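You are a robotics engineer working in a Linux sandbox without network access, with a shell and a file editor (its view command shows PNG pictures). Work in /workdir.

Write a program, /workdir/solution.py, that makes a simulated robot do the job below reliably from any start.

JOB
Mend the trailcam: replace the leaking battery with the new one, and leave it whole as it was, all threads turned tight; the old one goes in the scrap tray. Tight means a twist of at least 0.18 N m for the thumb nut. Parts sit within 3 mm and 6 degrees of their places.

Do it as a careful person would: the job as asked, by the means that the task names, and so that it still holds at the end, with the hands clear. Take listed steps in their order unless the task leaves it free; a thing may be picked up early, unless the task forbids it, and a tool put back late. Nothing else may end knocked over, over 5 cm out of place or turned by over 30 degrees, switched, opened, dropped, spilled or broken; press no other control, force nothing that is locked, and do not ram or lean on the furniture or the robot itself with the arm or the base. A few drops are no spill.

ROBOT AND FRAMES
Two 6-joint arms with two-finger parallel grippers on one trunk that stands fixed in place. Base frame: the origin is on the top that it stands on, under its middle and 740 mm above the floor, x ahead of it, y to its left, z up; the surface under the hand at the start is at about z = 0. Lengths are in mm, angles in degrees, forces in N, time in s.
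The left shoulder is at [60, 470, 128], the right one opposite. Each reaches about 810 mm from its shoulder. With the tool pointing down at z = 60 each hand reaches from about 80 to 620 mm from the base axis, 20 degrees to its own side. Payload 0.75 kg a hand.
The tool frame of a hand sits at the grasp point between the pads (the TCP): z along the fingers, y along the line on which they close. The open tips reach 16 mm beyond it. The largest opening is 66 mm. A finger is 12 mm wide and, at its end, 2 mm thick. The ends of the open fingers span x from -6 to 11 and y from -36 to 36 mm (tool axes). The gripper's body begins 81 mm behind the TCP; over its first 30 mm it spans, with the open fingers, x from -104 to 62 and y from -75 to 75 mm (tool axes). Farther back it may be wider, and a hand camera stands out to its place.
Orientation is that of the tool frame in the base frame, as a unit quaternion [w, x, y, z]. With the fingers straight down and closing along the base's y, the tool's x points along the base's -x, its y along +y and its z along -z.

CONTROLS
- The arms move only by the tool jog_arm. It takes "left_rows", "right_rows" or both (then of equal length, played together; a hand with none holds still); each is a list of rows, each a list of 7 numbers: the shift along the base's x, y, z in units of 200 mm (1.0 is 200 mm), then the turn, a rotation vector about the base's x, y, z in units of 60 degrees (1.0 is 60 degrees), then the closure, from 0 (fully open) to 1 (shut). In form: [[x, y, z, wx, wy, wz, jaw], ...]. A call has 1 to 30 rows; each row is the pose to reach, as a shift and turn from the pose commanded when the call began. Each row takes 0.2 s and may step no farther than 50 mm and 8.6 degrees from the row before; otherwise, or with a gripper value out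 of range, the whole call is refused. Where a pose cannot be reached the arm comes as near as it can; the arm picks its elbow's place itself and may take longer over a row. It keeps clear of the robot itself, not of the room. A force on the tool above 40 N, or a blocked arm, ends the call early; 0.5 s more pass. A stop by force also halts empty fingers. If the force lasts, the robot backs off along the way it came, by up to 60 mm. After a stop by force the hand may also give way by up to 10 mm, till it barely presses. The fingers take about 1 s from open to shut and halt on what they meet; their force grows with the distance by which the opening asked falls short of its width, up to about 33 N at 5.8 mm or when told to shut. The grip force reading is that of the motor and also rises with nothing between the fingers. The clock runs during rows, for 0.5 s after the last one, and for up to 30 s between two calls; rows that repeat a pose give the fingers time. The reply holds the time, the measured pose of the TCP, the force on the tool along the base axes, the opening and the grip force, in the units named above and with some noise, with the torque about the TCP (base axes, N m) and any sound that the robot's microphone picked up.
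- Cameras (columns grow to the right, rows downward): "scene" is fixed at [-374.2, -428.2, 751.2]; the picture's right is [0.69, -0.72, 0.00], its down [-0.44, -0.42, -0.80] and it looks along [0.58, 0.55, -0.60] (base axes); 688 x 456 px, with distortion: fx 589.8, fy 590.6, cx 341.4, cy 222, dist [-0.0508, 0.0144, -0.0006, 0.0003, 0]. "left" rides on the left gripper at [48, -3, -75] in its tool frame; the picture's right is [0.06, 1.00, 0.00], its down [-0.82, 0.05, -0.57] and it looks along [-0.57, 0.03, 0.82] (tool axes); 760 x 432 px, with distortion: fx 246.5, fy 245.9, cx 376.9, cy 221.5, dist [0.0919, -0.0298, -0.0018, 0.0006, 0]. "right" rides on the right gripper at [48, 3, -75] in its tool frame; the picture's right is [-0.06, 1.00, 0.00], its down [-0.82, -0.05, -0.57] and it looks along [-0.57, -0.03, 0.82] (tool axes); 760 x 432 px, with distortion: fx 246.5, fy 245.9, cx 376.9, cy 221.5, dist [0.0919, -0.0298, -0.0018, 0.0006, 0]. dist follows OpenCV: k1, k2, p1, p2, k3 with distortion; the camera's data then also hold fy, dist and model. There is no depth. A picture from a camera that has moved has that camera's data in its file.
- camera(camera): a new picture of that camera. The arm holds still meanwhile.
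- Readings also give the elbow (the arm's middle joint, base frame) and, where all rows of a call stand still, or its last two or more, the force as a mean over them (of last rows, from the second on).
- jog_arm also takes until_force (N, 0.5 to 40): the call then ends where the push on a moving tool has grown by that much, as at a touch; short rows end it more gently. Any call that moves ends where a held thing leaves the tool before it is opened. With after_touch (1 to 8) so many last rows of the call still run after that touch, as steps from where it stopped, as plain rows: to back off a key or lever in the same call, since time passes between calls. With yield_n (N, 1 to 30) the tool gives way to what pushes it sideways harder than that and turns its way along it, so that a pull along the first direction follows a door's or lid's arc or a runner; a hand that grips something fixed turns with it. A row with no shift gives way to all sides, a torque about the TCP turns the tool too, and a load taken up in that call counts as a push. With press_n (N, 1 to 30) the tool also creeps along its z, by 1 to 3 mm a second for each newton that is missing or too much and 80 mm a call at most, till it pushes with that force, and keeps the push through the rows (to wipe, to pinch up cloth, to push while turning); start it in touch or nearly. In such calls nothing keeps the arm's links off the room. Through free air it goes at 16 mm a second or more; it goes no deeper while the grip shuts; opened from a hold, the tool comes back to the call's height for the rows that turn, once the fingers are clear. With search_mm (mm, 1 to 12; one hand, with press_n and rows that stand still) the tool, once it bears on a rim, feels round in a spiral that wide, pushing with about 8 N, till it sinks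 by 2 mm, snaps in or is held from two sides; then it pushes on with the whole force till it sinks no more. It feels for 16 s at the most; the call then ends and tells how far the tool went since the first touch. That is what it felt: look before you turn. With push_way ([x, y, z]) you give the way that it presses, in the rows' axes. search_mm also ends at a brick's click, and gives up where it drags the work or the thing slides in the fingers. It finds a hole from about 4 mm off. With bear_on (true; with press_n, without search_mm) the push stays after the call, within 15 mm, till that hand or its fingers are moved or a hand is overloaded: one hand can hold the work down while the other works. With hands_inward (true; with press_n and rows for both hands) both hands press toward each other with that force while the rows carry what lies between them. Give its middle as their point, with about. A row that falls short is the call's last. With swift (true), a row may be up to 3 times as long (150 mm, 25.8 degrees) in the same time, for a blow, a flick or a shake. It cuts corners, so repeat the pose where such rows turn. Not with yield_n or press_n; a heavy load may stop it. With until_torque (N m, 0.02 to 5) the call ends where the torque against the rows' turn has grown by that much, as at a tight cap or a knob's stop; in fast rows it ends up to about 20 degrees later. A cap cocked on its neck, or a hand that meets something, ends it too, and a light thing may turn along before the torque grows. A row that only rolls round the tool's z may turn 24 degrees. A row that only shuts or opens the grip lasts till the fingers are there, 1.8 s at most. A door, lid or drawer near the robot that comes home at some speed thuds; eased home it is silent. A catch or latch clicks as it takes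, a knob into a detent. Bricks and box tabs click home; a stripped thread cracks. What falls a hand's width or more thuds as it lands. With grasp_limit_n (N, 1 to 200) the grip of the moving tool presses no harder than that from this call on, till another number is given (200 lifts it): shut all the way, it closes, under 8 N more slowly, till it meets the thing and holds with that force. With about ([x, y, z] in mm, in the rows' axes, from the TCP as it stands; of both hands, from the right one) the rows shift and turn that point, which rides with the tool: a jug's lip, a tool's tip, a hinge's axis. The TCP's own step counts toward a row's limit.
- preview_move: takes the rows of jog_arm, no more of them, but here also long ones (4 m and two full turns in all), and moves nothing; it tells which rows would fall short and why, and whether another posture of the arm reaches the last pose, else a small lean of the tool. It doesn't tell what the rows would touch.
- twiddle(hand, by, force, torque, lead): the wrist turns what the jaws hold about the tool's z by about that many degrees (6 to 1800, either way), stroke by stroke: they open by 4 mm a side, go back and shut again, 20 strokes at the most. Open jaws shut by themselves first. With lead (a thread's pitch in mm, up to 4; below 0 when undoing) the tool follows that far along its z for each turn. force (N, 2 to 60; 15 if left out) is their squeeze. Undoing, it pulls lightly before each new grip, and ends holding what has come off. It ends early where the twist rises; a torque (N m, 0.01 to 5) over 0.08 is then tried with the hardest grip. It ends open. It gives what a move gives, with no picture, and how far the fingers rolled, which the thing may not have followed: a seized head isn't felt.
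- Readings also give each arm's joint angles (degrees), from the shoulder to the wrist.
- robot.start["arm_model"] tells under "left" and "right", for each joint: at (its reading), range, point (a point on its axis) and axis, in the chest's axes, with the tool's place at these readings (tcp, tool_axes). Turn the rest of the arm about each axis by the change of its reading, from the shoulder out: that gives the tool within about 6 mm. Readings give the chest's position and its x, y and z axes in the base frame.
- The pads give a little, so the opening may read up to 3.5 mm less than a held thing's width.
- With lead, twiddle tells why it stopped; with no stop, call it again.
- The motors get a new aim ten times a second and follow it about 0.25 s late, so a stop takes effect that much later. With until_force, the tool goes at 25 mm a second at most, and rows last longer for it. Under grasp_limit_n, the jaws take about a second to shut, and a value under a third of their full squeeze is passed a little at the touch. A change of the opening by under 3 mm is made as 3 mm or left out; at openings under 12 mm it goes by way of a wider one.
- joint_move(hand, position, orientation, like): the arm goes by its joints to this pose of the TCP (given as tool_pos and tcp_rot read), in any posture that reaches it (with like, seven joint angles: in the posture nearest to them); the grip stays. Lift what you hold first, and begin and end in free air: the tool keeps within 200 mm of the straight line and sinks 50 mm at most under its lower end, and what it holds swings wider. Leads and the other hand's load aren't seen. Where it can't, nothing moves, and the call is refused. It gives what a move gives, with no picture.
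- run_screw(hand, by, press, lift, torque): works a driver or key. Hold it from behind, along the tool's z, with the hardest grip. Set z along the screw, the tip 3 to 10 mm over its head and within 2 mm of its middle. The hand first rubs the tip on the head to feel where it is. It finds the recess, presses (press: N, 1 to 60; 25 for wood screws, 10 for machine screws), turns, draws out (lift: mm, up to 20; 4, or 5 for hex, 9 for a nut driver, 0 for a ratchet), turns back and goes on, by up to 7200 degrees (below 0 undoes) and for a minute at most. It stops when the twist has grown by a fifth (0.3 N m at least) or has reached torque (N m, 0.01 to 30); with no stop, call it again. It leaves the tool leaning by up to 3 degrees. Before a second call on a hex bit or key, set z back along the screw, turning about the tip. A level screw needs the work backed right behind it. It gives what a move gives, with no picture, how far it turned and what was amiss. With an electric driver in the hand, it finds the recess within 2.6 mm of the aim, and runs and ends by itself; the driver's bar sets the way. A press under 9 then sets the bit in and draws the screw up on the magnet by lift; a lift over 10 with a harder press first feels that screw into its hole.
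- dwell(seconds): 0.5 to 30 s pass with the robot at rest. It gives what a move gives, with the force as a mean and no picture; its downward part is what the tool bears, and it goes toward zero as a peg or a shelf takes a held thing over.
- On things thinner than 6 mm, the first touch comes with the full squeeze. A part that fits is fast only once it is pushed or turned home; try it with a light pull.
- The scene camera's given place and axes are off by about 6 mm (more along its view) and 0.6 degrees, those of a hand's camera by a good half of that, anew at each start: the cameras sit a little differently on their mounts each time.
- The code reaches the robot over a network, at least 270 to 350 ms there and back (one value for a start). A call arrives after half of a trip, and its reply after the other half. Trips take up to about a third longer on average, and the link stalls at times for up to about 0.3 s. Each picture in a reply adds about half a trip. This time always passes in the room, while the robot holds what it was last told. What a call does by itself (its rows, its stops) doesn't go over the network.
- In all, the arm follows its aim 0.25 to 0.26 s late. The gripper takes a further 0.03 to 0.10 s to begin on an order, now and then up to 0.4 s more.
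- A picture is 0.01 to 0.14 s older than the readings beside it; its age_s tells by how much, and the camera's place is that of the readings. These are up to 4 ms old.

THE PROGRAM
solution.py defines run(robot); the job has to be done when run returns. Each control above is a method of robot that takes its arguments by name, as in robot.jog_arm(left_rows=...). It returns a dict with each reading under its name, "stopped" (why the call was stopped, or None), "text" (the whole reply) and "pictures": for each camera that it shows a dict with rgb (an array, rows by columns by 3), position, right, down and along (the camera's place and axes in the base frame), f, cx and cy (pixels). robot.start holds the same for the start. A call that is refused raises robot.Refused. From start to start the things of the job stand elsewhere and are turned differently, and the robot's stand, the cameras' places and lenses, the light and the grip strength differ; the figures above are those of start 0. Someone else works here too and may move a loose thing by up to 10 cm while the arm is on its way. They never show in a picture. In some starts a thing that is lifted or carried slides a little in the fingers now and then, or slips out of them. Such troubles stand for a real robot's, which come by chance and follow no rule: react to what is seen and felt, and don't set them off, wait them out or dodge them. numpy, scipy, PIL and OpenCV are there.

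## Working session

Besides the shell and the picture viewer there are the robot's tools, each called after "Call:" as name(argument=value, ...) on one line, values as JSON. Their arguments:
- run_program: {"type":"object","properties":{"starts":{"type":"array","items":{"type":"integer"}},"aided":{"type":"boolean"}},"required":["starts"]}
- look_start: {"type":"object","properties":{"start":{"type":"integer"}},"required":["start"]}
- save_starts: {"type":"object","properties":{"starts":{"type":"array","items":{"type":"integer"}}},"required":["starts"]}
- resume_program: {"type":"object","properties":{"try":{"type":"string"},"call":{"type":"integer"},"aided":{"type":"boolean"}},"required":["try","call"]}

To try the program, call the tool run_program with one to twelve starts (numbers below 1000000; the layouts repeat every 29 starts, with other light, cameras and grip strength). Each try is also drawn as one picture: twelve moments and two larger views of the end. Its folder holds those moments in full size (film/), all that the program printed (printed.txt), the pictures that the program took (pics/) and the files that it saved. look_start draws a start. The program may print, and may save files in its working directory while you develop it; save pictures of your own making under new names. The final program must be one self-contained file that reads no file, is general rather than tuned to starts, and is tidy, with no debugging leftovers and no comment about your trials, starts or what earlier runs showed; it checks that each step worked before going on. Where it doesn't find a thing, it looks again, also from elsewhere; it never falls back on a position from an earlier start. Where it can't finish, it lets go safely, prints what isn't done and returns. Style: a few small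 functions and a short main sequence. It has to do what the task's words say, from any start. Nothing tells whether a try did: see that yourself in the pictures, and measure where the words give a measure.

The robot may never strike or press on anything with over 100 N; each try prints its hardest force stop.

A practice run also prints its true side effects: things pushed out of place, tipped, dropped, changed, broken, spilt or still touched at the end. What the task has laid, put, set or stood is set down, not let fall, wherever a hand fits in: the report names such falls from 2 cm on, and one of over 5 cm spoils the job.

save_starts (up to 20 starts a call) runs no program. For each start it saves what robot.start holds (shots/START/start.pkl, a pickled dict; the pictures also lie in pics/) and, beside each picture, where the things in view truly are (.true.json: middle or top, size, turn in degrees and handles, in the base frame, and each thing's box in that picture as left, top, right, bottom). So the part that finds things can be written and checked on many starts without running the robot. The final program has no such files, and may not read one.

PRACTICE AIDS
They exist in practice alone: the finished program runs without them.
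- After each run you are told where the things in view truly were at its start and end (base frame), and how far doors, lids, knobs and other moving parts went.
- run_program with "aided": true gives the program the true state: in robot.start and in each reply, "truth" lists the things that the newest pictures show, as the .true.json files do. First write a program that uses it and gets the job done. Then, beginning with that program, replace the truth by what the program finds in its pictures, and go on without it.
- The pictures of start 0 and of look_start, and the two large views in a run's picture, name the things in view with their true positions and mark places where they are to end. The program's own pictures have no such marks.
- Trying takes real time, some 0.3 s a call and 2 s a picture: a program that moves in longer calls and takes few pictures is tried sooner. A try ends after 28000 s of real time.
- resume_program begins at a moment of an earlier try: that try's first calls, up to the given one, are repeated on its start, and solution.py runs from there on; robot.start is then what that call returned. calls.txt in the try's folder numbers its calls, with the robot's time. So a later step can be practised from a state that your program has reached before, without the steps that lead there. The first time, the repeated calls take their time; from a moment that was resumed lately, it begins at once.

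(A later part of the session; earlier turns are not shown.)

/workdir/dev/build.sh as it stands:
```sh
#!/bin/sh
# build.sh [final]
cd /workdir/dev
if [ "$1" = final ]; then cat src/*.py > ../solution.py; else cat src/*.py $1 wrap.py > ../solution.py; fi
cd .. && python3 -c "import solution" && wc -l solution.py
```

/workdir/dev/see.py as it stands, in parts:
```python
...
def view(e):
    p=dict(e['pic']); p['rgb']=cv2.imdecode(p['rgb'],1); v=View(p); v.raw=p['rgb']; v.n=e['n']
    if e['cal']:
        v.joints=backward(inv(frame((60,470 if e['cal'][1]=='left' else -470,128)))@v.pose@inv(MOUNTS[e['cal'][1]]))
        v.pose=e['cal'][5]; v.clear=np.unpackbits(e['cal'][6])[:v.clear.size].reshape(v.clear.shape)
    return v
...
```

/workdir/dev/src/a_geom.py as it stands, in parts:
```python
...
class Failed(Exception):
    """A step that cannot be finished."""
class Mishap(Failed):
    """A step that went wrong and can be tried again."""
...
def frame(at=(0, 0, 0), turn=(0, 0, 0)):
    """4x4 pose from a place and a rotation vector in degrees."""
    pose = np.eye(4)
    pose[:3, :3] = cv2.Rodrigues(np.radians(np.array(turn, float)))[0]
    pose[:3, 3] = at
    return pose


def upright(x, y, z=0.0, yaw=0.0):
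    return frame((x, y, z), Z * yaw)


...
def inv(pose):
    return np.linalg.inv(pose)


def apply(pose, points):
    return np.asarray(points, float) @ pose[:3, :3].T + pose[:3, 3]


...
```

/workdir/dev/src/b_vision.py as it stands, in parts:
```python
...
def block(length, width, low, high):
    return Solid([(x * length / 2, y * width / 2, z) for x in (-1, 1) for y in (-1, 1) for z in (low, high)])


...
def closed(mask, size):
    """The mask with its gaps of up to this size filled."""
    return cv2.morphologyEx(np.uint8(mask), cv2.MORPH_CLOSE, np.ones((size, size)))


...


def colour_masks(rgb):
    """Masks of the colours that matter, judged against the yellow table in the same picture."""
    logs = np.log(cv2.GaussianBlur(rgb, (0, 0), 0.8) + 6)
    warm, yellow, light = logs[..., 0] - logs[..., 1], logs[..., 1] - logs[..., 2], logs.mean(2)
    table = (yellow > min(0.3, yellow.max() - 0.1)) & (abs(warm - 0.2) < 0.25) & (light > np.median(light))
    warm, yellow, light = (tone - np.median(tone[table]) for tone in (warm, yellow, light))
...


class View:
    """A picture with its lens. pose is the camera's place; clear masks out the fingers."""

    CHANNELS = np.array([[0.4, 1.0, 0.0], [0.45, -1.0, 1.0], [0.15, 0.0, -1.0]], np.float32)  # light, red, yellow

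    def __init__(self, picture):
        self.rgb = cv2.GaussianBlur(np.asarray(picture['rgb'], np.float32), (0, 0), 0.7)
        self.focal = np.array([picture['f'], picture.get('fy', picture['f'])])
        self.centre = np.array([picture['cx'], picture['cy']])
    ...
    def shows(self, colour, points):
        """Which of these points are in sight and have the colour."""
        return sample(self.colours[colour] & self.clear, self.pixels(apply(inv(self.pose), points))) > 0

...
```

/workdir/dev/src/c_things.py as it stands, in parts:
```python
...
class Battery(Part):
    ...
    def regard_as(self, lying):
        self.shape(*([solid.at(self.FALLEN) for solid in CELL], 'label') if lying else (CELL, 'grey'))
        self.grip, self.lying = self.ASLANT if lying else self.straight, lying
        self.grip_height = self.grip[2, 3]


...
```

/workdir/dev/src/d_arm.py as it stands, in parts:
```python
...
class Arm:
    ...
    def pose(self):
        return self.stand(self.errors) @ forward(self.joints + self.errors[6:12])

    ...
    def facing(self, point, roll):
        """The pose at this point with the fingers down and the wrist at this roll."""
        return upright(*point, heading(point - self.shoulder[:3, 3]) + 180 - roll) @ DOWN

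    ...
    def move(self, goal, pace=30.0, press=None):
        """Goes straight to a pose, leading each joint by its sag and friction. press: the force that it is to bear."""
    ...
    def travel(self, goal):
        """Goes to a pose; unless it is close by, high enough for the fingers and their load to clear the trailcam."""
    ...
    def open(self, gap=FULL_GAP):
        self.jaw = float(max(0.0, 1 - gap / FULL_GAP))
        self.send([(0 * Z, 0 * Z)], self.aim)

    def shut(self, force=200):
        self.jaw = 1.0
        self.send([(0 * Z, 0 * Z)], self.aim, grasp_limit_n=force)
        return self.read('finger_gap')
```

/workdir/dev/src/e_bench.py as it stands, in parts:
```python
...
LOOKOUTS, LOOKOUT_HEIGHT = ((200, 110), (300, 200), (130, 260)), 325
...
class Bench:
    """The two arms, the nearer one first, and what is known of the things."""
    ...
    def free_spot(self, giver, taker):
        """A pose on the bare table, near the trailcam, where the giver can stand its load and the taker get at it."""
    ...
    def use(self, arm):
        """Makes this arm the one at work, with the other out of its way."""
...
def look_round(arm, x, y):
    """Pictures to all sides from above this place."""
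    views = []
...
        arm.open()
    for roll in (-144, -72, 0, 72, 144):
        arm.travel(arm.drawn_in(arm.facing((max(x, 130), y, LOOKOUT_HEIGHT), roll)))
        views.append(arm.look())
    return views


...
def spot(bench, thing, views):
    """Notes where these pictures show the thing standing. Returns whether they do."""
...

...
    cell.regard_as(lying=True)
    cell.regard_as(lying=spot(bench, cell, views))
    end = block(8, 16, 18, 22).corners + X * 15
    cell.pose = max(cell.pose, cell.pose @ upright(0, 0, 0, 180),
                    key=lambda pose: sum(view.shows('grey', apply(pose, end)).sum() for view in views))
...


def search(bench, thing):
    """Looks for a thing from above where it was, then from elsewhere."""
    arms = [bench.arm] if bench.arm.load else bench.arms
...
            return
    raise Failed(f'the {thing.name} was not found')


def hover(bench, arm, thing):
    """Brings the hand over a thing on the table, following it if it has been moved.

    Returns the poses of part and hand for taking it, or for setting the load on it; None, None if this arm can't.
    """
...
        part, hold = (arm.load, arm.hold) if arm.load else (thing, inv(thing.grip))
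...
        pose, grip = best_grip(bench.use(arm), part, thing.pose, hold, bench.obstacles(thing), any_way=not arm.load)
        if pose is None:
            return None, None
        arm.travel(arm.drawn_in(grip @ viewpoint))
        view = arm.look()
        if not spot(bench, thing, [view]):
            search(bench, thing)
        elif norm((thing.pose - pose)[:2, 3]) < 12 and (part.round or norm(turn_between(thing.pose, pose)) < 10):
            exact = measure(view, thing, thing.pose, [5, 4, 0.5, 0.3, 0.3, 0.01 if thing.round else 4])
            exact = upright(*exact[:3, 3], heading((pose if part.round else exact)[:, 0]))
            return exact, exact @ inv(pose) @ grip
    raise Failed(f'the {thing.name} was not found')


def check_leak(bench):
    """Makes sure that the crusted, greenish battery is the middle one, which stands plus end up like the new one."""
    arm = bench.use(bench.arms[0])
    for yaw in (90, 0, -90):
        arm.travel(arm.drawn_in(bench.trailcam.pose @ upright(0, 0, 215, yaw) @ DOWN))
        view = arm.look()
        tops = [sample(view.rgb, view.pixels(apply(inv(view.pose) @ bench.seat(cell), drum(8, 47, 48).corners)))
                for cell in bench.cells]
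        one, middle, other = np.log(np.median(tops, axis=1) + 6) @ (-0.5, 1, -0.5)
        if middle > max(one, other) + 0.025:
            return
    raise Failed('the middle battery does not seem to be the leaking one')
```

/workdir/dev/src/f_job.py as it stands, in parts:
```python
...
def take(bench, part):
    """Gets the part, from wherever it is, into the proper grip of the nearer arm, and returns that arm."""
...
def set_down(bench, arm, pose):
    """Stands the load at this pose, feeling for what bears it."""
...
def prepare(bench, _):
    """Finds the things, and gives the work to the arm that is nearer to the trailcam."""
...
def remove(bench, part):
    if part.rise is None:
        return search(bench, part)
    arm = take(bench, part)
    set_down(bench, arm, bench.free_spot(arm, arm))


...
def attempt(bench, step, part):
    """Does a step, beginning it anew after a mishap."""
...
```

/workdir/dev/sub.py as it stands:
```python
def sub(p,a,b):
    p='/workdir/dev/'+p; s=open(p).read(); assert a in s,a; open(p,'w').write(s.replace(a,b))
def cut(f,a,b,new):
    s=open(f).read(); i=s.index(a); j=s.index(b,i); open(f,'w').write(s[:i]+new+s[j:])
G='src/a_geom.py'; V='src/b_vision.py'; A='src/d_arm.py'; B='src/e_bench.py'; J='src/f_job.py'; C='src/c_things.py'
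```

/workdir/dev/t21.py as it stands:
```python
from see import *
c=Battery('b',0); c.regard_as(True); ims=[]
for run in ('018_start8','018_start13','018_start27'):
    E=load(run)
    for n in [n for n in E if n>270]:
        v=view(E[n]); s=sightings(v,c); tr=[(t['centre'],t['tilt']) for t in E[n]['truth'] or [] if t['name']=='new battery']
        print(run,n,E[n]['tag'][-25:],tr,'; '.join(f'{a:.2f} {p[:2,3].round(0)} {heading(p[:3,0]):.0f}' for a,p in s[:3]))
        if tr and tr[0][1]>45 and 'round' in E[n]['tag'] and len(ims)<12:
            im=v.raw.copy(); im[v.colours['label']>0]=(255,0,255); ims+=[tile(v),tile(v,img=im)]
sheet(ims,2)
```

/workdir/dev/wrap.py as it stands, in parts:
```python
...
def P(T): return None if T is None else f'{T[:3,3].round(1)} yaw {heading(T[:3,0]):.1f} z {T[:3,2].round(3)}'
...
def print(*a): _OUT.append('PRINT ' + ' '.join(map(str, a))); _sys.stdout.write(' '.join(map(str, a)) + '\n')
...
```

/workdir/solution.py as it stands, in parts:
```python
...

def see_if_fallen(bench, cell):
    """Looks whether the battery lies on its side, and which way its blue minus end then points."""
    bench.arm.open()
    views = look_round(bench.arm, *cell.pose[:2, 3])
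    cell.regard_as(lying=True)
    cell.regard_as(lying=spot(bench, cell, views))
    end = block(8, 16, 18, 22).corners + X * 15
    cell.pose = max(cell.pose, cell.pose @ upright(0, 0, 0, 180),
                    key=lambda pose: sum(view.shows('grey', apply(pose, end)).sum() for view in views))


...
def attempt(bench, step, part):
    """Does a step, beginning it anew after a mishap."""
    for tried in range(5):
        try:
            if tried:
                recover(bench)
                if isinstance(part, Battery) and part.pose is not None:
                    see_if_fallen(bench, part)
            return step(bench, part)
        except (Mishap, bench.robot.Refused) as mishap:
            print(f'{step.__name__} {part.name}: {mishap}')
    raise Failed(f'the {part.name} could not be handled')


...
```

View /workdir/pics/a.png

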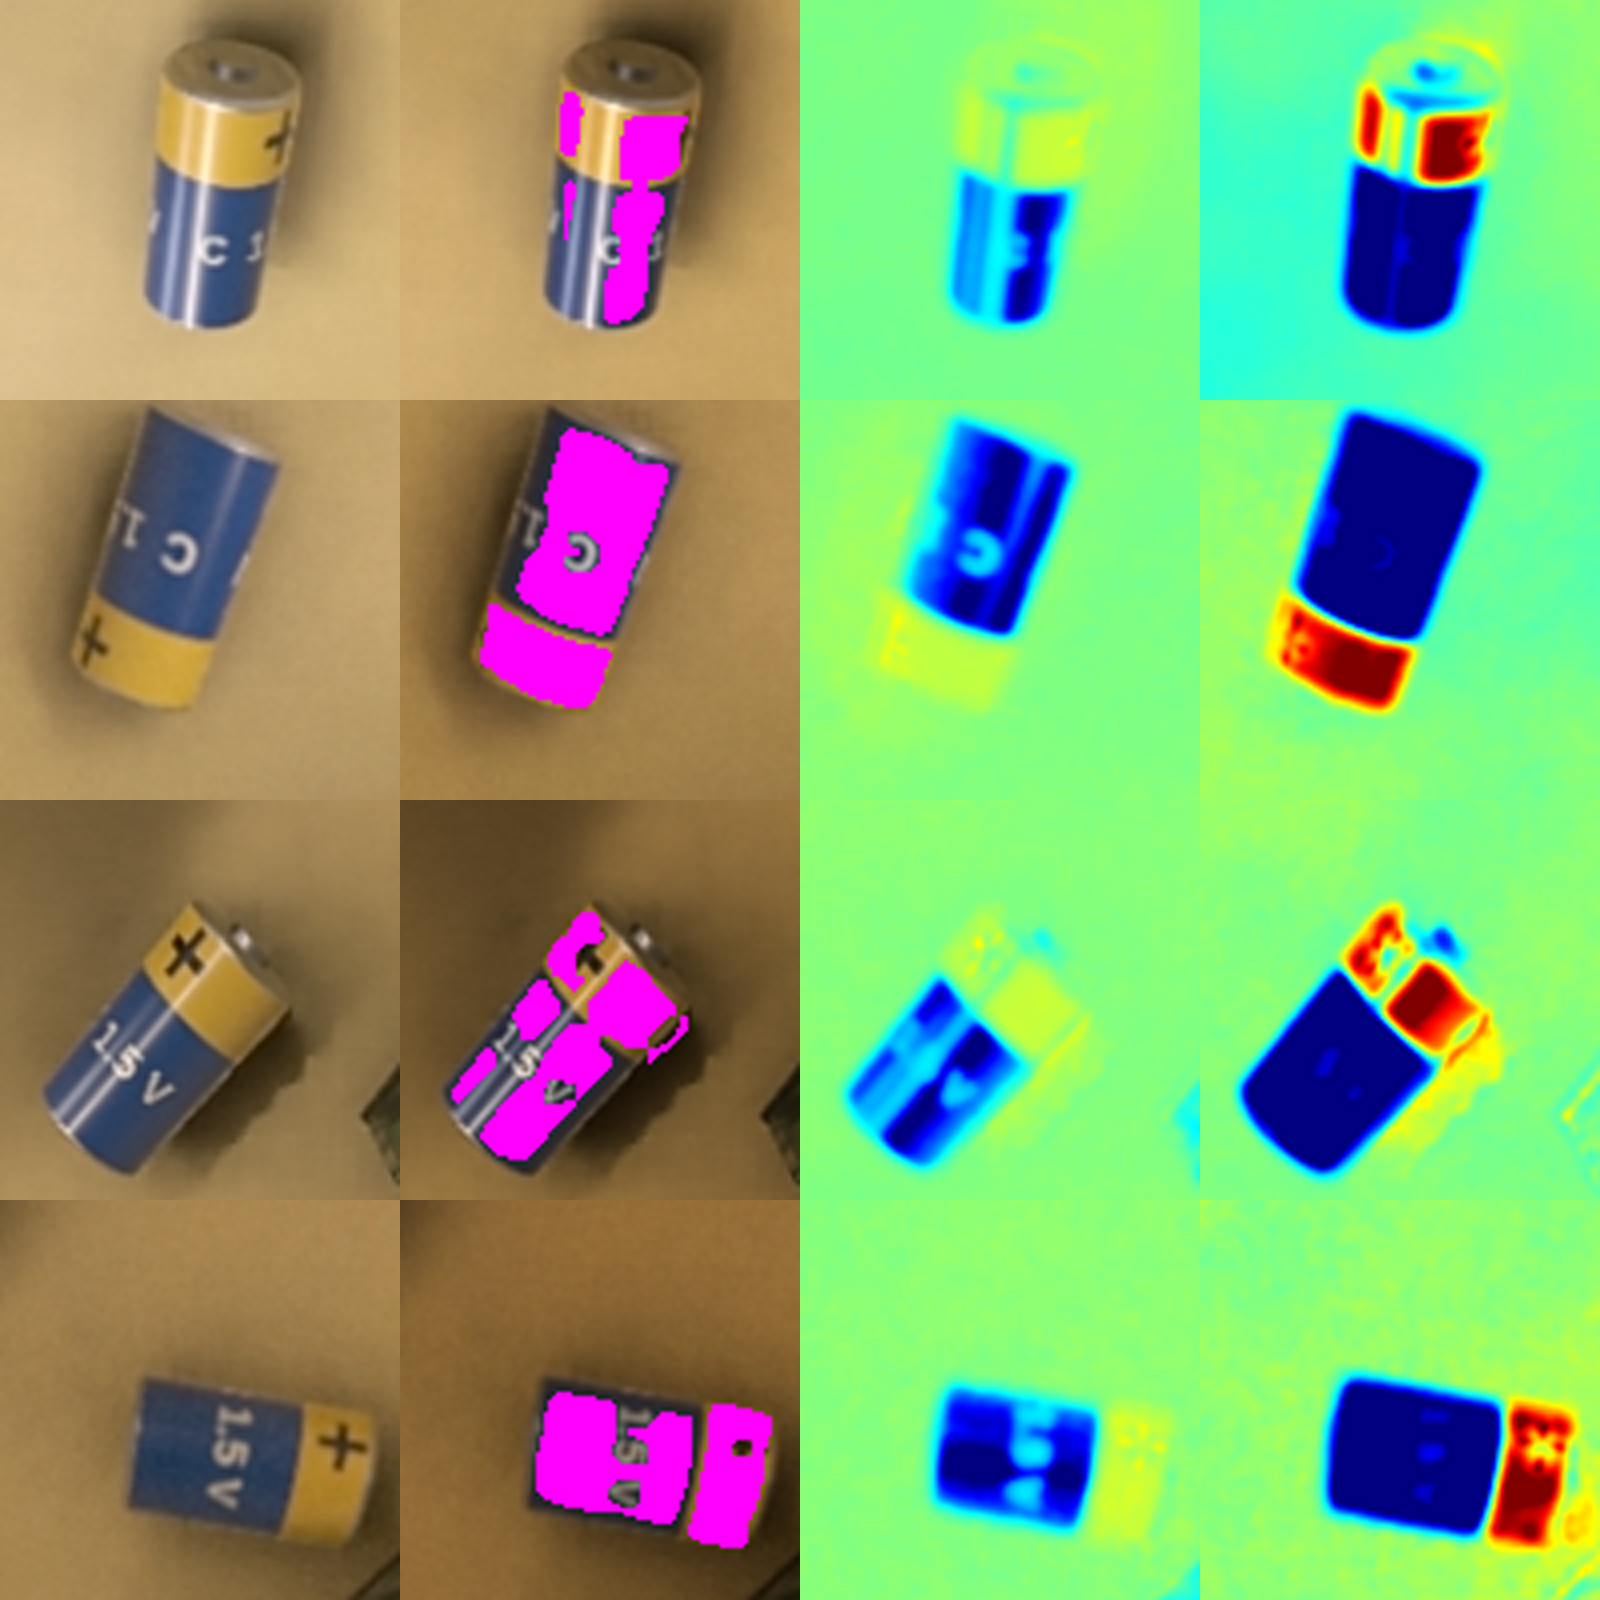

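```bash
cd /workdir/dev; python3 - <<'E'
from sub import *
cut(V,"def colour_masks(","class View:",'''def joined(mask, seeds):
    """The pieces of the mask that hold a seed."""
    labels = cv2.connectedComponents(mask, connectivity=4)[1]
    return mask & np.isin(labels, labels[seeds])


def colour_masks(rgb):
    """Masks of the colours that matter, judged against the yellow table in the same picture."""
    logs = np.log(cv2.GaussianBlur(rgb, (0, 0), 0.8) + 6)
    warm, yellow, light = logs[..., 0] - logs[..., 1], logs[..., 1] - logs[..., 2], logs.mean(2)
    table = (yellow > min(0.3, yellow.max() - 0.1)) & (abs(warm - 0.2) < 0.25) & (light > np.median(light))
    warm, yellow, light = (tone - np.median(tone[table]) for tone in (warm, yellow, light))
    table = closed((abs(warm - 0.02) < 0.13) & (abs(yellow - 0.02) < 0.22) & (light > -1.0), 3)
    green = closed((warm < -0.09) & (yellow > -0.38) & (light < -0.25), 3)
    grey = closed((yellow < -0.22) & (warm < 0.1), 3)
    gold, blue = (yellow > 0.25) & (warm < 0.25), (warm < -0.38) & (yellow < -0.7)
    return {'table': joined(table, closed(1 - table, 35) == 0),  # without the small drawings on the leaflet
            'green': closed(1 - closed(1 - green, 3), 15),  # with the spots of the camouflage
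            'label': joined(closed(grey | gold, 7), blue),  # the side of a battery
            'red': closed(warm > 0.33, 3),
            'grey': grey}


''')
cut(B,"def see_if_fallen(","def check_leak(","")
cut(B,"def search(","def hover(",'''def spot_fallen(bench, cell, views):
    """Notes whether these pictures show the battery lying, and which way its blue minus end then points."""
    cell.regard_as(lying=True)
    cell.regard_as(lying=spot(bench, cell, views))
    end = block(8, 16, 18, 22).corners + X * 15
    cell.pose = max(cell.pose, cell.pose @ upright(0, 0, 0, 180),
                    key=lambda pose: sum(view.shows('grey', apply(pose, end)).sum() for view in views))
    return cell.lying


def search(bench, thing):
    """Looks for a thing from above where it was, then from elsewhere."""
    arms = [bench.arm] if bench.arm.load else bench.arms
    last = [] if thing.pose is None else [(bench.arm, *thing.pose[:2, 3])]
    for arm, x, y in last + [(arm, x, y * arm.outward) for arm in arms for x, y in LOOKOUTS]:
        views = look_round(bench.use(arm), x, y)
        if (last and isinstance(thing, Battery) and spot_fallen(bench, thing, views)) or spot(bench, thing, views):
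            return
    raise Failed(f'the {thing.name} was not found')


''')
sub(B,"""    part, hold = (arm.load, arm.hold) if arm.load else (thing, inv(thing.grip))
    viewpoint = frame((-10, 0, -170) if arm.load else (0 if part.round else 20, 0, -100))
    for _ in range(5):
""","""    for _ in range(6):
        part, hold = (arm.load, arm.hold) if arm.load else (thing, inv(thing.grip))
        viewpoint = frame((-10, 0, -170) if arm.load else (20 * (part.length > 100), 0, -100))
""")
sub(B,"""    views = []
    for roll in (-144,""","""    views = []
    if not arm.load:
        arm.open()
    for roll in (-144,""")
sub(J,"see_if_fallen(bench, part)","search(bench, part)")
E
python3 t21.py 2>/dev/null | grep -v "\] $" | cut -c1-150
```

```text
018_start8 273 se/survey/look_round/look [([143.0, -161.0, 25.0], 0)] 0.52 [ 400. -608.] -3; 0.44 [-8. 41.] -4; 0.31 [ 91. 144.] 87
018_start8 275 se/survey/look_round/look [([143.0, -161.0, 25.0], 0)] 0.66 [-84. 700.] 113; 0.60 [ 85. 281.] 48; 0.41 [ 95. 187.] 98
018_start8 277 se/survey/look_round/look [([143.0, -161.0, 25.0], 0)] 0.53 [164. 110.] -3; 0.48 [162. 426.] 90; 0.26 [-92.  57.] 154
018_start8 279 se/survey/look_round/look [([143.0, -161.0, 25.0], 0)] 0.58 [354. 316.] 90; 0.53 [165. 110.] -0; 0.35 [ 121. -507.] 98
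018_start8 281 se/survey/look_round/look [([143.0, -161.0, 25.0], 0)] 0.29 [648.  -1.] 16; 0.27 [ 343. -602.] 17
018_start8 282 _up/use/survey/find_mount [([143.0, -161.0, 25.0], 0)] 0.00 [ 320. -515.] 0
018_start8 284 e/pick_up/use/survey/look [([143.0, -161.0, 25.0], 0)] 0.39 [ 660. -397.] 92; 0.37 [159.  55.] 8; 0.28 [214. -70.] 136
018_start8 286 e/pick_up/use/survey/look [([143.0, -161.0, 25.0], 0)] 0.33 [646. 105.] 88; 0.13 [263.  95.] 49
018_start8 288 e/pick_up/use/survey/look [([143.0, -161.0, 25.0], 0)] 0.46 [217. 196.] 95
018_start8 290 e/pick_up/use/survey/look [([143.0, -161.0, 25.0], 0)] 0.42 [124. 133.] 179
018_start8 292 e/pick_up/use/survey/look [([143.0, -161.0, 25.0], 0)] 0.71 [-105.  444.] 119; 0.40 [62. 46.] 119
018_start8 294 e/pick_up/use/survey/look [([143.0, -161.0, 25.0], 0)] 0.38 [132.  77.] 88; 0.29 [-44. -37.] 32; 0.14 [ -63. -522.] 56
018_start8 299 t/take/pick_up/hover/look [([143.0, -161.0, 25.0], 0)] 0.14 [124. 455.] 50
018_start8 351 t/take/pick_up/hover/look [([221.0, -92.0, 13.0], 90)] 0.64 [237. -87.] 45
018_start8 357 t/take/pick_up/hover/look [([221.0, -92.0, 13.0], 90)] 0.73 [233. -91.] 45; 0.57 [-7. 74.] 137; 0.00 [   9. -575.] 60
018_start8 359 fit/take/pick_up/look [([221.0, -92.0, 13.0], 90)] 0.78 [233. -91.] 46; 0.00 [  -8. -564.] 60
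018_start8 377 t/take/pick_up/hover/look [([221.0, -92.0, 13.0], 90)] 0.90 [238. -86.] 46; 0.62 [157. 463.] 98; 0.54 [192.  95.] 101
018_start8 379 t/take/pick_up/hover/look [([221.0, -92.0, 13.0], 90)] 0.87 [239. -84.] 48
018_start8 381 fit/take/pick_up/look [([221.0, -92.0, 13.0], 90)] 0.84 [240. -83.] 47
018_start8 392 t/take/pick_up/hover/look [([221.0, -92.0, 13.0], 90)] 0.86 [239. -84.] 48
018_start8 394 fit/take/pick_up/look [([221.0, -92.0, 13.0], 90)] 0.85 [240. -83.] 47
018_start8 405 t/take/pick_up/hover/look [([221.0, -92.0, 13.0], 90)] 0.86 [239. -84.] 48
018_start8 407 fit/take/pick_up/look [([221.0, -92.0, 13.0], 90)] 0.86 [240. -83.] 46
018_start13 329 t/take/pick_up/hover/look [([281.0, 19.0, 13.0], 90)] 0.62 [285.   9.] 98
018_start13 333 t/take/pick_up/hover/look [([281.0, 19.0, 13.0], 90)] 0.86 [280.  16.] 79
018_start13 335 fit/take/pick_up/look [([281.0, 19.0, 13.0], 90)] 0.91 [280.  16.] 80
018_start13 348 t/take/pick_up/hover/look [([281.0, 19.0, 13.0], 90)] 0.86 [280.  16.] 78
018_start13 350 fit/take/pick_up/look [([281.0, 19.0, 13.0], 90)] 0.91 [280.  16.] 80
018_start13 363 t/take/pick_up/hover/look [([281.0, 19.0, 13.0], 90)] 0.87 [280.  16.] 80
018_start13 365 fit/take/pick_up/look [([281.0, 19.0, 13.0], 90)] 0.91 [281.  16.] 80
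018_start13 378 t/take/pick_up/hover/look [([281.0, 19.0, 13.0], 90)] 0.87 [280.  16.] 80
018_start13 380 fit/take/pick_up/look [([281.0, 19.0, 13.0], 90)] 0.91 [280.  17.] 80
018_start27 300 t/take/pick_up/hover/look [([325.0, 68.0, 13.0], 90)] 0.88 [344.  75.] 34
018_start27 302 t/take/pick_up/hover/look [([325.0, 68.0, 13.0], 90)] 0.91 [343.  74.] 34
018_start27 304 fit/take/pick_up/look [([325.0, 68.0, 13.0], 90)] 0.92 [345.  74.] 33
018_start27 320 t/take/pick_up/hover/look [([325.0, 68.0, 13.0], 90)] 0.90 [344.  75.] 35
018_start27 322 fit/take/pick_up/look [([325.0, 68.0, 13.0], 90)] 0.91 [345.  75.] 35
018_start27 335 t/take/pick_up/hover/look [([325.0, 68.0, 13.0], 90)] 0.92 [345.  75.] 34
018_start27 337 fit/take/pick_up/look [([325.0, 68.0, 13.0], 90)] 0.91 [345.  74.] 34
018_start27 348 t/take/pick_up/hover/look [([325.0, 68.0, 13.0], 90)] 0.88 [345.  74.] 34
018_start27 350 fit/take/pick_up/look [([325.0, 68.0, 13.0], 90)] 0.91 [345.  75.] 35
```

```bash
cd /workdir/dev; cat > t_fallen.py <<'E'


def run(robot):
    bench = Bench(robot); prepare(bench, None); cell = bench.new_cell; left = [3]
    def trial(bench, cell):
        arm = take(bench, cell); print('holding', P(arm.pose))
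        if left[0]:
            left[0] -= 1
            pose = bench.free_spot(arm, arm)
            g = arm.facing(apply(pose, Z * 75), (-70, 20, 100)[left[0]])
            arm.travel(g); arm.move(g @ frame(turn=Y * (25, -25, 25)[left[0]])); arm.open(40); arm.shut()
            raise Mishap('test drop')
        set_down(bench, arm, bench.free_spot(arm, arm))
    attempt(bench, trial, cell)
E
./build.sh t_fallen.py
```

```text
1330 solution.py
```

Call:
run_program(starts=[11,20,24], aided=true)

```text
start 11: the program ran to its end; ended at 403 s after 189 calls; force stops 0; side effects: cam cell new is still touched; picture: runs/020_start11/film.png
truly, at the start (base frame, mm): new battery middle [129.0, 106.0, 25.0], turned -96.0 degrees; top cover middle [290.0, 120.0, 145.0], turned -90.0 degrees; thumb nut middle [290.0, 176.0, 174.0], turned -90.0 degrees; thumb nut middle [290.0, 64.0, 174.0], turned -90.0 degrees; cam scrap top [215.0, 258.0, 4.0], turned 3.0 degrees; leaflet middle [625.0, 394.0, 133.0], turned -83.0 degrees; scrap tray middle [215.0, 258.0, 13.0], turned 3.0 degrees
truly, at the end (base frame, mm): new battery middle [390.0, 307.0, 216.0], turned 162.0 degrees; top cover middle [290.0, 120.0, 145.0], turned -90.0 degrees; thumb nut middle [290.0, 176.0, 174.0], turned -90.0 degrees; thumb nut middle [290.0, 64.0, 174.0], turned -90.0 degrees; cam scrap top [215.0, 258.0, 4.0], turned 3.0 degrees; leaflet middle [625.0, 394.0, 133.0], turned -83.0 degrees; scrap tray middle [215.0, 258.0, 13.0], turned 3.0 degrees
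trial new battery: it has been moved
holding [108.2 159.3  81.7] yaw 99.9 z [ 0. -0. -1.]
trial new battery: test drop
trial new battery: row 1 steps farther than a row can; nothing moved
trial new battery: row 1 steps farther than a row can; nothing moved
trial new battery: row 1 steps farther than a row can; nothing moved
Traceback (most recent call last):
  File "solution.py", line 1323, in run
    try: _run(_Robot(robot))
         ~~~~^^^^^^^^^^^^^^^
  File "solution.py", line 1250, in run
    attempt(bench, trial, cell)
    ~~~~~~~^^^^^^^^^^^^^^^^^^^^
  File "solution.py", line 1210, in attempt
    raise Failed(f'the {part.name} could not be handled')
<run_path>.Failed: the new battery could not be handled

start 20: the program ran to its end; ended at 616 s after 280 calls; force stops 0; side effects: none; picture: runs/020_start20/film.png
truly, at the start (base frame, mm): new battery middle [120.0, 187.0, 25.0], turned 5.0 degrees; top cover middle [290.0, 120.0, 145.0], turned -90.0 degrees; thumb nut middle [290.0, 176.0, 174.0], turned -90.0 degrees; thumb nut middle [290.0, 64.0, 174.0], turned -90.0 degrees; cam scrap top [230.0, 271.0, 4.0], turned -177.0 degrees; scrap tray middle [230.0, 271.0, 13.0], turned -177.0 degrees; leaflet middle [597.0, 440.0, 133.0], turned -107.0 degrees
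truly, at the end (base frame, mm): new battery middle [121.0, 162.0, 25.0], turned -26.0 degrees; top cover middle [290.0, 120.0, 145.0], turned -90.0 degrees; thumb nut middle [290.0, 176.0, 174.0], turned -90.0 degrees; thumb nut middle [290.0, 64.0, 174.0], turned -90.0 degrees; cam scrap top [230.0, 271.0, 4.0], turned -177.0 degrees; scrap tray middle [230.0, 271.0, 13.0], turned -177.0 degrees
holding [125.  184.   80.9] yaw 100.2 z [-0.  0. -1.]
trial new battery: test drop
holding [122.6 156.5  82.6] yaw 99.8 z [ 0.   -0.01 -1.  ]
trial new battery: test drop
holding [122.  144.9  79.6] yaw 99.8 z [-0.  0. -1.]
trial new battery: test drop
holding [124.6 158.6  81.8] yaw 99.4 z [-0. -0. -1.]

start 24: the program ran to its end; ended at 519 s after 232 calls; force stops 0; side effects: none; picture: runs/020_start24/film.png
truly, at the start (base frame, mm): new battery middle [318.0, 221.0, 25.0], turned -158.0 degrees; top cover middle [240.0, 70.0, 145.0], turned -90.0 degrees; thumb nut middle [240.0, 126.0, 174.0], turned -90.0 degrees; thumb nut middle [240.0, 14.0, 174.0], turned -90.0 degrees; cam scrap top [281.0, 384.0, 4.0], turned -111.0 degrees; scrap tray middle [281.0, 384.0, 13.0], turned -111.0 degrees; leaflet middle [533.0, 435.0, 133.0], turned -88.0 degrees; mug middle [598.0, -443.0, 48.0], turned -60.0 degrees
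truly, at the end (base frame, mm): new battery middle [77.0, 184.0, 25.0], turned 136.0 degrees; top cover middle [240.0, 70.0, 145.0], turned -90.0 degrees; thumb nut middle [240.0, 126.0, 174.0], turned -90.0 degrees; thumb nut middle [240.0, 14.0, 174.0], turned -90.0 degrees; cam scrap top [281.0, 384.0, 4.0], turned -111.0 degrees; scrap tray middle [281.0, 384.0, 13.0], turned -111.0 degrees; mug middle [598.0, -443.0, 48.0], turned -60.0 degrees
holding [313.9 212.6  80.4] yaw 140.2 z [-0.01 -0.01 -1.  ]
trial new battery: test drop
holding [ 68.9 177.   82.1] yaw 89.3 z [-0.  0. -1.]
trial new battery: test drop
holding [ 66.5 163.3  78.2] yaw 90.3 z [-0.01  0.   -1.  ]
trial new battery: test drop
holding [ 40.8 188.7  78.1] yaw 80.4 z [-0. -0. -1.]
```

```bash
cd /workdir/runs; n=$(grep -n "REFUSED" 020_start11/out.txt | head -1 | cut -d: -f1); sed -n "$((n-30)),$((n+25))p" 020_start11/out.txt | cut -c1-260; grep "PRINT\|hover left\|spot new\|check_hold new\|lower left\|let_go/open" 020_start20/out.txt 020_start24/out.txt | cut -c1-190
```

```text
176 hand_over/pick_up/grasp/settle/move t=379.3 l p=[372.9, 347.9, 40.3] j7=78.2 F=[1.5, 0.0, -1.1] Tz=-0.07 gap=45.4/0.1 
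      # move to [381.3 350.3  45.6] err [-0.6  0.6  0.6] dq [ 0.12 -0.2   0.08  0.2   0.13  0.09] press None
      # settle bias [-0.04 -0.11  0.04 -0.19 -0.01  0.07] slack [0.2  0.62 0.34 0.18 0.15 0.13]
177 take/hand_over/pick_up/grasp/move t=381.7 l p=[380.0, 333.2, 15.5] j7=71.6 F=[-1.3, 1.3, -1.4] Tz=-0.01 gap=45.4/0.0 
      # move to [389.9 336.5  21.5] err [-2.2  0.6 -0.8] dq [ 0.17 -0.03  0.18  0.41  0.37 -0.4 ] press None
178 hand_over/pick_up/grasp/settle/move t=383.3 l p=[381.3, 332.1, 15.8] j7=71.0 F=[-0.5, -0.3, -2.0] Tz=0.06 gap=45.4/0.1 
      # move to [390.2 336.   21.5] err [-1.2 -0.  -0.5] dq [-0.07 -0.1   0.28 -0.27 -0.17  0.56] press None
179 hand_over/pick_up/grasp/settle/move t=384.9 l p=[383.6, 332.1, 16.7] j7=70.2 F=[4.1, 0.2, -4.0] Tz=-0.05 gap=45.4/0.1 
      # move to [390.2 336.   21.5] err [1.1 0.2 0.4] dq [ 0.02 -0.04  0.09 -0.81 -0.27  0.76] press None
180 hand_over/pick_up/grasp/settle/move t=386.5 l p=[382.2, 332.0, 16.3] j7=71.2 F=[-0.1, -0.3, -1.8] Tz=0.16 gap=45.4/0.2 
      # move to [390.1 336.1  21.6] err [-0.2 -0.1 -0. ] dq [-0.06 -0.02 -0.03  0.33 -0.   -0.67] press None
      # settle bias [-0.07 -0.1  -0.1  -0.15  0.02  0.19] slack [0.22 0.62 0.43 0.04 0.13 0.1 ]
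181 hand_over/pick_up/grasp/close_on/shut t=387.9 l p=[382.2, 331.9, 16.3] j7=71.2 F=[2.4, 0.1, 0.2] Tz=-0.15 gap=24.5/33.1 
      T ('new battery', '[392.0, 325.0, 13.0]', -149.0, 90)
182 take/hand_over/pick_up/lift/move t=391.3 l p=[382.4, 333.6, 56.1] j7=86.0 F=[1.2, -1.5, -2.2] Tz=0.17 gap=24.5/33.1 
      T ('new battery', '[392.0, 325.0, 54.0]', -149.0, 90)
      # move to [389.9 335.9  61.6] err [ 0.2 -0.3  1. ] dq [-0.07 -0.12 -0.11  0.29  0.09 -0.06] press 0
183 take/hand_over/pick_up/check_hold/look PICTURE left
      # fit share 0.86 n 105 x [-2.52 -0.44  0.86 -0.04  0.01 -0.2 ]
      # fit share 0.86 n 105 x [-2.53 -0.44  0.86 -0.04  0.01 -0.19]
      # fit share 0.86 n 105 x [-2.53 -0.44  0.86 -0.04  0.01 -0.19]
      # check_hold new battery [-2.53 -0.22  0.79] [-0.2   0.17 -0.49]
184 take/hand_over/set_down/travel/move t=395.9 l p=[383.2, 339.9, 225.5] j7=118.1 F=[0.7, 2.0, -0.7] Tz=-0.13 gap=24.5/33.1 
      T ('new battery', '[391.0, 328.0, 226.0]', -150.0, 90)
      # move to [390.  335.6 235. ] err [-2.  -0.1 -0.7] dq [-0.06 -0.17  0.2   0.07  0.27  0.33] press None
185 take/hand_over/set_down/travel/move t=400.0 l p=[390.9, 315.5, 232.7] j7=129.1 F=[-10.5, 5.3, -6.5] Tz=-0.05 gap=24.5/33.1 
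      T ('new battery', '[388.0, 308.0, 217.0]', 166.0, 40)
186 take/hand_over/set_down/travel/move t=402.4 l p=[393.8, 306.9, 234.8] j7=131.6 F=[-9.1, 7.2, -5.1] Tz=-0.16 gap=24.5/33.0 
      T ('new battery', '[390.0, 307.0, 216.0]', 162.0, 18)
      # move to [398.9 298.  235. ] err [-3.1  4.7 -0.3] dq [  3.46  -8.23   5.74 -13.23  -9.95   2.22] press None
REFUSED take/hand_over/set_down/travel/move jog_arm row 1 steps farther than a row can; nothing moved {'left_rows': [[-0.008196837344859773, 0.013226449403995701, -0.1208060965928464, -0.22466527169087533, 0.025608627367377738, -0.04892299867160948, 1.0], [-0.
PRINT trial new battery: row 1 steps farther than a row can; nothing moved
REFUSED recover/move jog_arm row 1 steps farther than a row can; nothing moved {'left_rows': [[-0.008902003460219418, 0.021928108541352315, 0.016179303777637058, -0.28720595281661526, 0.014993052492361054, -0.06504984042777219, 1.0], [-0.008210677221008211, 0.
PRINT trial new battery: row 1 steps farther than a row can; nothing moved
REFUSED recover/move jog_arm row 1 steps farther than a row can; nothing moved {'left_rows': [[-0.008902003460219418, 0.021928108541352315, 0.016179303777637058, -0.28720595281661526, 0.014993052492361054, -0.06504984042777219, 1.0], [-0.008210677221008211, 0.
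PRINT trial new battery: row 1 steps farther than a row can; nothing moved
PRINT Traceback (most recent call last):
  File "solution.py", line 1323, in run
    try: _run(_Robot(robot))
         ~~~~^^^^^^^^^^^^^^^
  File "solution.py", line 1250, in run
    attempt(bench, trial, cell)
    ~~~~~~~^^^^^^^^^^^^^^^^^^^^
  File "solution.py", line 1210, in attempt
    raise Failed(f'the {part.name} could not be handled')
<run_path>.Failed: the new battery could not be handled

cpu 14.5
020_start20/out.txt:      # spot new battery True [123.5 186.7   0. ] yaw 0.0 z [0. 0. 1.]
020_start20/out.txt:      # spot new battery True [124.6 187.2   0. ] yaw 0.0 z [0. 0. 1.]
020_start20/out.txt:      # hover left new battery [124.8 186.8   0.1] yaw 100.0 z [0. 0. 1.] grip [125.3 183.9  40.1] yaw 100.0 z [ 0.  0. -1.]
020_start20/out.txt:      # check_hold new battery [-1.26  0.66 -0.32] [ 0.22  0.84 -0.13]
020_start20/out.txt:PRINT holding [125.  184.   80.9] yaw 100.2 z [-0.  0. -1.]
020_start20/out.txt:PRINT trial new battery: test drop
020_start20/out.txt:      # spot new battery True [179.7 156.6   0. ] yaw -9.0 z [0. 0. 1.]
020_start20/out.txt:      # spot new battery True [181.5 155.8   0. ] yaw 172.0 z [0. 0. 1.]
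020_start20/out.txt:      # hover left new battery [181.5 155.8   0. ] yaw 172.0 z [0. 0. 1.] grip [163.8 158.3  22.3] yaw -8.0 z [ 0.57 -0.08 -0.82]
020_start20/out.txt:      # check_hold new battery [ 0.36 -0.68  1.08] [ -0.53   0.34 179.73]
020_start20/out.txt:      # check_hold new battery [3.79 0.36 0.54] [ -0.57   0.16 179.91]
020_start20/out.txt:      # lower left 0.6
020_start20/out.txt:94 take/hand_over/set_down/let_go/open t=202.3 l p=[35.9, 201.7, 16.0] j7=-64.4 F=[1.9, 1.6, 0.2] Tz=-0.01 gap=39.6/0.2 
020_start20/out.txt:      # spot new battery True [ 51.6 179.1   1.2] yaw 123.5 z [0. 0. 1.]
020_start20/out.txt:      # hover left new battery [ 51.6 179.1   1.2] yaw 123.5 z [0. 0. 1.] grip [ 61.5 164.2  23.5] yaw 123.5 z [-0.32  0.48 -0.82]
020_start20/out.txt:      # check_hold new battery [-0.97  0.48 -1.7 ] [-0.09  0.01  0.24]
020_start20/out.txt:      # check_hold new battery [24.89  0.65  6.88] [  0.34 -55.     0.28]
020_start20/out.txt:      # lower left 1.4
020_start20/out.txt:123 take/hand_over/set_down/let_go/open t=269.3 l p=[109.5, 158.2, 38.3] j7=145.5 F=[0.6, 1.8, -1.4] Tz=0.0 gap=39.6/0.0 
020_start20/out.txt:      # spot new battery True [122.4 160.2   1.5] yaw 180.0 z [0. 0. 1.]
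020_start20/out.txt:      # hover left new battery [122.8 161.2   1.5] yaw 100.0 z [0. 0. 1.] grip [123.4 158.2  41.5] yaw 100.0 z [ 0.  0. -1.]
020_start20/out.txt:      # check_hold new battery [-1.46  0.81 -0.81] [ 0.5   0.99 -0.1 ]
020_start20/out.txt:PRINT holding [122.6 156.5  82.6] yaw 99.8 z [ 0.   -0.01 -1.  ]
020_start20/out.txt:PRINT trial new battery: test drop
020_start20/out.txt:      # spot new battery False [121.6 145.4   0. ] yaw 81.6 z [0. 0. 1.]
020_start20/out.txt:      # spot new battery True [121.5 147.8   0. ] yaw 0.0 z [0. 0. 1.]
020_start20/out.txt:      # spot new battery True [121.2 146.5   0. ] yaw 0.0 z [0. 0. 1.]
020_start20/out.txt:      # hover left new battery [121.8 147.1   0.1] yaw 100.0 z [0. 0. 1.] grip [122.4 144.2  40.1] yaw 100.0 z [ 0.  0. -1.]
020_start20/out.txt:      # check_hold new battery [-1.6   0.68  0.68] [0.29 1.11 0.21]
020_start20/out.txt:PRINT holding [122.  144.9  79.6] yaw 99.8 z [-0.  0. -1.]
020_start20/out.txt:PRINT trial new battery: test drop
020_start20/out.txt:      # spot new battery True [134.4 154.3   0. ] yaw 164.5 z [0. 0. 1.]
020_start20/out.txt:      # spot new battery True [133.9 154.3   0. ] yaw 164.5 z [0. 0. 1.]
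020_start20/out.txt:      # hover left new battery [133.9 154.3   0. ] yaw 164.5 z [0. 0. 1.] grip [116.6 159.1  22.3] yaw -15.5 z [ 0.55 -0.15 -0.82]
020_start20/out.txt:      # check_hold new battery [ 0.68 -0.4  -1.13] [  0.42   0.26 179.97]
020_start20/out.txt:      # check_hold new battery [ 0.68 -0.4  -1.13] [  0.42   0.26 179.97]
020_start20/out.txt:      # lower left 0.5
020_start20/out.txt:224 take/hand_over/set_down/let_go/open t=494.3 l p=[36.7, 199.9, 16.7] j7=-65.1 F=[-2.1, -0.5, -1.2] Tz=0.22 gap=39.6/0.1 
020_start20/out.txt:      # spot new battery True [ 53.9 177.    0.6] yaw 121.0 z [0. 0. 1.]
020_start20/out.txt:      # hover left new battery [ 53.9 177.    0.6] yaw 121.0 z [0. 0. 1.] grip [ 63.1 161.7  22.9] yaw 121.0 z [-0.29  0.49 -0.82]
020_start20/out.txt:      # check_hold new battery [-0.72  0.58 -0.72] [ 0.22 -0.06  0.16]
020_start20/out.txt:      # check_hold new battery [25.56  0.58  7.43] [  0.37 -55.07  -0.07]
020_start20/out.txt:      # lower left 1.6
020_start20/out.txt:253 take/hand_over/set_down/let_go/open t=561.1 l p=[110.8, 159.2, 38.7] j7=145.4 F=[-2.0, -2.8, -2.6] Tz=0.09 gap=39.6/0.1 
020_start20/out.txt:      # spot new battery True [124.6 160.5   1.6] yaw 180.0 z [0. 0. 1.]
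020_start20/out.txt:      # hover left new battery [124.2 161.7   1.6] yaw 99.6 z [0. 0. 1.] grip [124.7 158.8  41.6] yaw 99.6 z [ 0.  0. -1.]
020_start20/out.txt:      # check_hold new battery [-1.68  0.58 -0.74] [0.13 1.13 0.14]
020_start20/out.txt:PRINT holding [124.6 158.6  81.8] yaw 99.4 z [-0. -0. -1.]
020_start20/out.txt:      # check_hold new battery [-1.68  0.62 -0.65] [0.11 1.25 0.15]
020_start20/out.txt:      # lower left 0.9
020_start20/out.txt:279 trial/set_down/let_go/open t=612.8 l p=[121.2, 159.6, 36.5] j7=-1.0 F=[-0.4, 1.3, -3.5] Tz=-0.04 gap=39.6/0.1 
020_start24/out.txt:      # spot new battery True [312.3 213.1   0. ] yaw 0.0 z [0. 0. 1.]
020_start24/out.txt:      # spot new battery True [313.2 213.5   0. ] yaw 0.0 z [0. 0. 1.]
020_start24/out.txt:      # hover left new battery [313.3 214.2  -0. ] yaw 140.0 z [0. 0. 1.] grip [315.6 212.2  40. ] yaw 140.0 z [ 0.  0. -1.]
020_start24/out.txt:      # check_hold new battery [-1.4  -0.27 -0.16] [-0.46  0.57  0.14]
020_start24/out.txt:PRINT holding [313.9 212.6  80.4] yaw 140.2 z [-0.01 -0.01 -1.  ]
020_start24/out.txt:PRINT trial new battery: test drop
020_start24/out.txt:      # spot new battery True [131.8 171.    0. ] yaw -7.0 z [0. 0. 1.]
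020_start24/out.txt:      # spot new battery True [128.8 172.    0. ] yaw 172.5 z [0. 0. 1.]
020_start24/out.txt:      # hover left new battery [128.8 172.    0. ] yaw 172.5 z [0. 0. 1.] grip [111.1 174.3  22.3] yaw -7.5 z [ 0.57 -0.07 -0.82]
020_start24/out.txt:      # check_hold new battery [ 0.24 -0.31 -0.86] [  0.04  -0.19 179.82]
020_start24/out.txt:      # check_hold new battery [ 0.24 -0.31 -0.86] [  0.04  -0.19 179.82]
020_start24/out.txt:      # lower left 0.2
020_start24/out.txt:101 take/hand_over/set_down/let_go/open t=225.7 l p=[94.6, 239.7, 17.3] j7=37.2 F=[-2.2, 3.1, 0.6] Tz=0.04 gap=39.6/0.2 
020_start24/out.txt:      # spot new battery True [ 65.4 235.    0.3] yaw 0.0 z [0. 0. 1.]
020_start24/out.txt:      # hover left new battery [ 65.4 235.    0.3] yaw 0.0 z [0. 0. 1.] grip [ 47.5 235.   22.6] yaw -0.0 z [ 0.57 -0.   -0.82]
020_start24/out.txt:      # check_hold new battery [ 0.3  -0.03 -2.  ] [ 0.31 -0.09 -0.  ]
020_start24/out.txt:      # check_hold new battery [25.88 -0.04  6.05] [  0.12 -55.09  -0.29]
020_start24/out.txt:      # lower left 1.3
020_start24/out.txt:131 take/hand_over/set_down/let_go/open t=294.8 l p=[63.8, 165.4, 47.6] j7=149.9 F=[2.8, 4.5, 1.5] Tz=0.05 gap=39.8/0.1 
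020_start24/out.txt:      # spot new battery True [ 69.  178.3   1.4] yaw 180.0 z [0. 0. 1.]
020_start24/out.txt:      # hover left new battery [ 69.2 179.    1.3] yaw 89.6 z [0. 0. 1.] grip [ 69.2 176.   41.3] yaw 89.6 z [ 0.  0. -1.]
020_start24/out.txt:      # check_hold new battery [-1.95  0.01 -1.65] [-0.05  1.33  0.15]
020_start24/out.txt:PRINT holding [ 68.9 177.   82.1] yaw 89.3 z [-0.  0. -1.]
020_start24/out.txt:PRINT trial new battery: test drop
020_start24/out.txt:      # spot new battery False [ 67.4 163.9   0. ] yaw 72.4 z [0. 0. 1.]
020_start24/out.txt:      # spot new battery True [ 66. 164.   0.] yaw 180.0 z [0. 0. 1.]
020_start24/out.txt:      # spot new battery True [ 67.1 163.9   0. ] yaw 180.0 z [0. 0. 1.]
020_start24/out.txt:      # hover left new battery [ 67.  164.7   0. ] yaw 90.0 z [0. 0. 1.] grip [ 67.  161.7  40. ] yaw 90.0 z [ 0.  0. -1.]
020_start24/out.txt:      # check_hold new battery [-0.56 -0.02 -0.01] [ 0.06  0.83 -0.25]
020_start24/out.txt:PRINT holding [ 66.5 163.3  78.2] yaw 90.3 z [-0.01  0.   -1.  ]
020_start24/out.txt:PRINT trial new battery: test drop
020_start24/out.txt:      # spot new battery False [ 44. 188.   0.] yaw 161.2 z [0. 0. 1.]
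020_start24/out.txt:      # spot new battery True [ 41.1 189.6   0. ] yaw 180.0 z [0. 0. 1.]
020_start24/out.txt:      # spot new battery True [ 40.3 190.    0. ] yaw 180.0 z [0. 0. 1.]
020_start24/out.txt:      # hover left new battery [ 41.1 189.9   0.1] yaw 80.0 z [0. 0. 1.] grip [ 40.5 186.9  40.1] yaw 80.0 z [ 0.  0. -1.]
020_start24/out.txt:      # check_hold new battery [-1.21  0.05  0.3 ] [ 0.02  0.74 -0.34]
020_start24/out.txt:PRINT holding [ 40.8 188.7  78.1] yaw 80.4 z [-0. -0. -1.]
020_start24/out.txt:      # check_hold new battery [-1.21  0.07  0.34] [ 0.14  0.91 -0.35]
020_start24/out.txt:      # lower left -0.1
020_start24/out.txt:231 trial/set_down/let_go/open t=516.4 l p=[79.3, 174.4, 38.4] j7=-0.4 F=[-0.3, 5.7, -0.8] Tz=0.02 gap=39.8/0.1 
```

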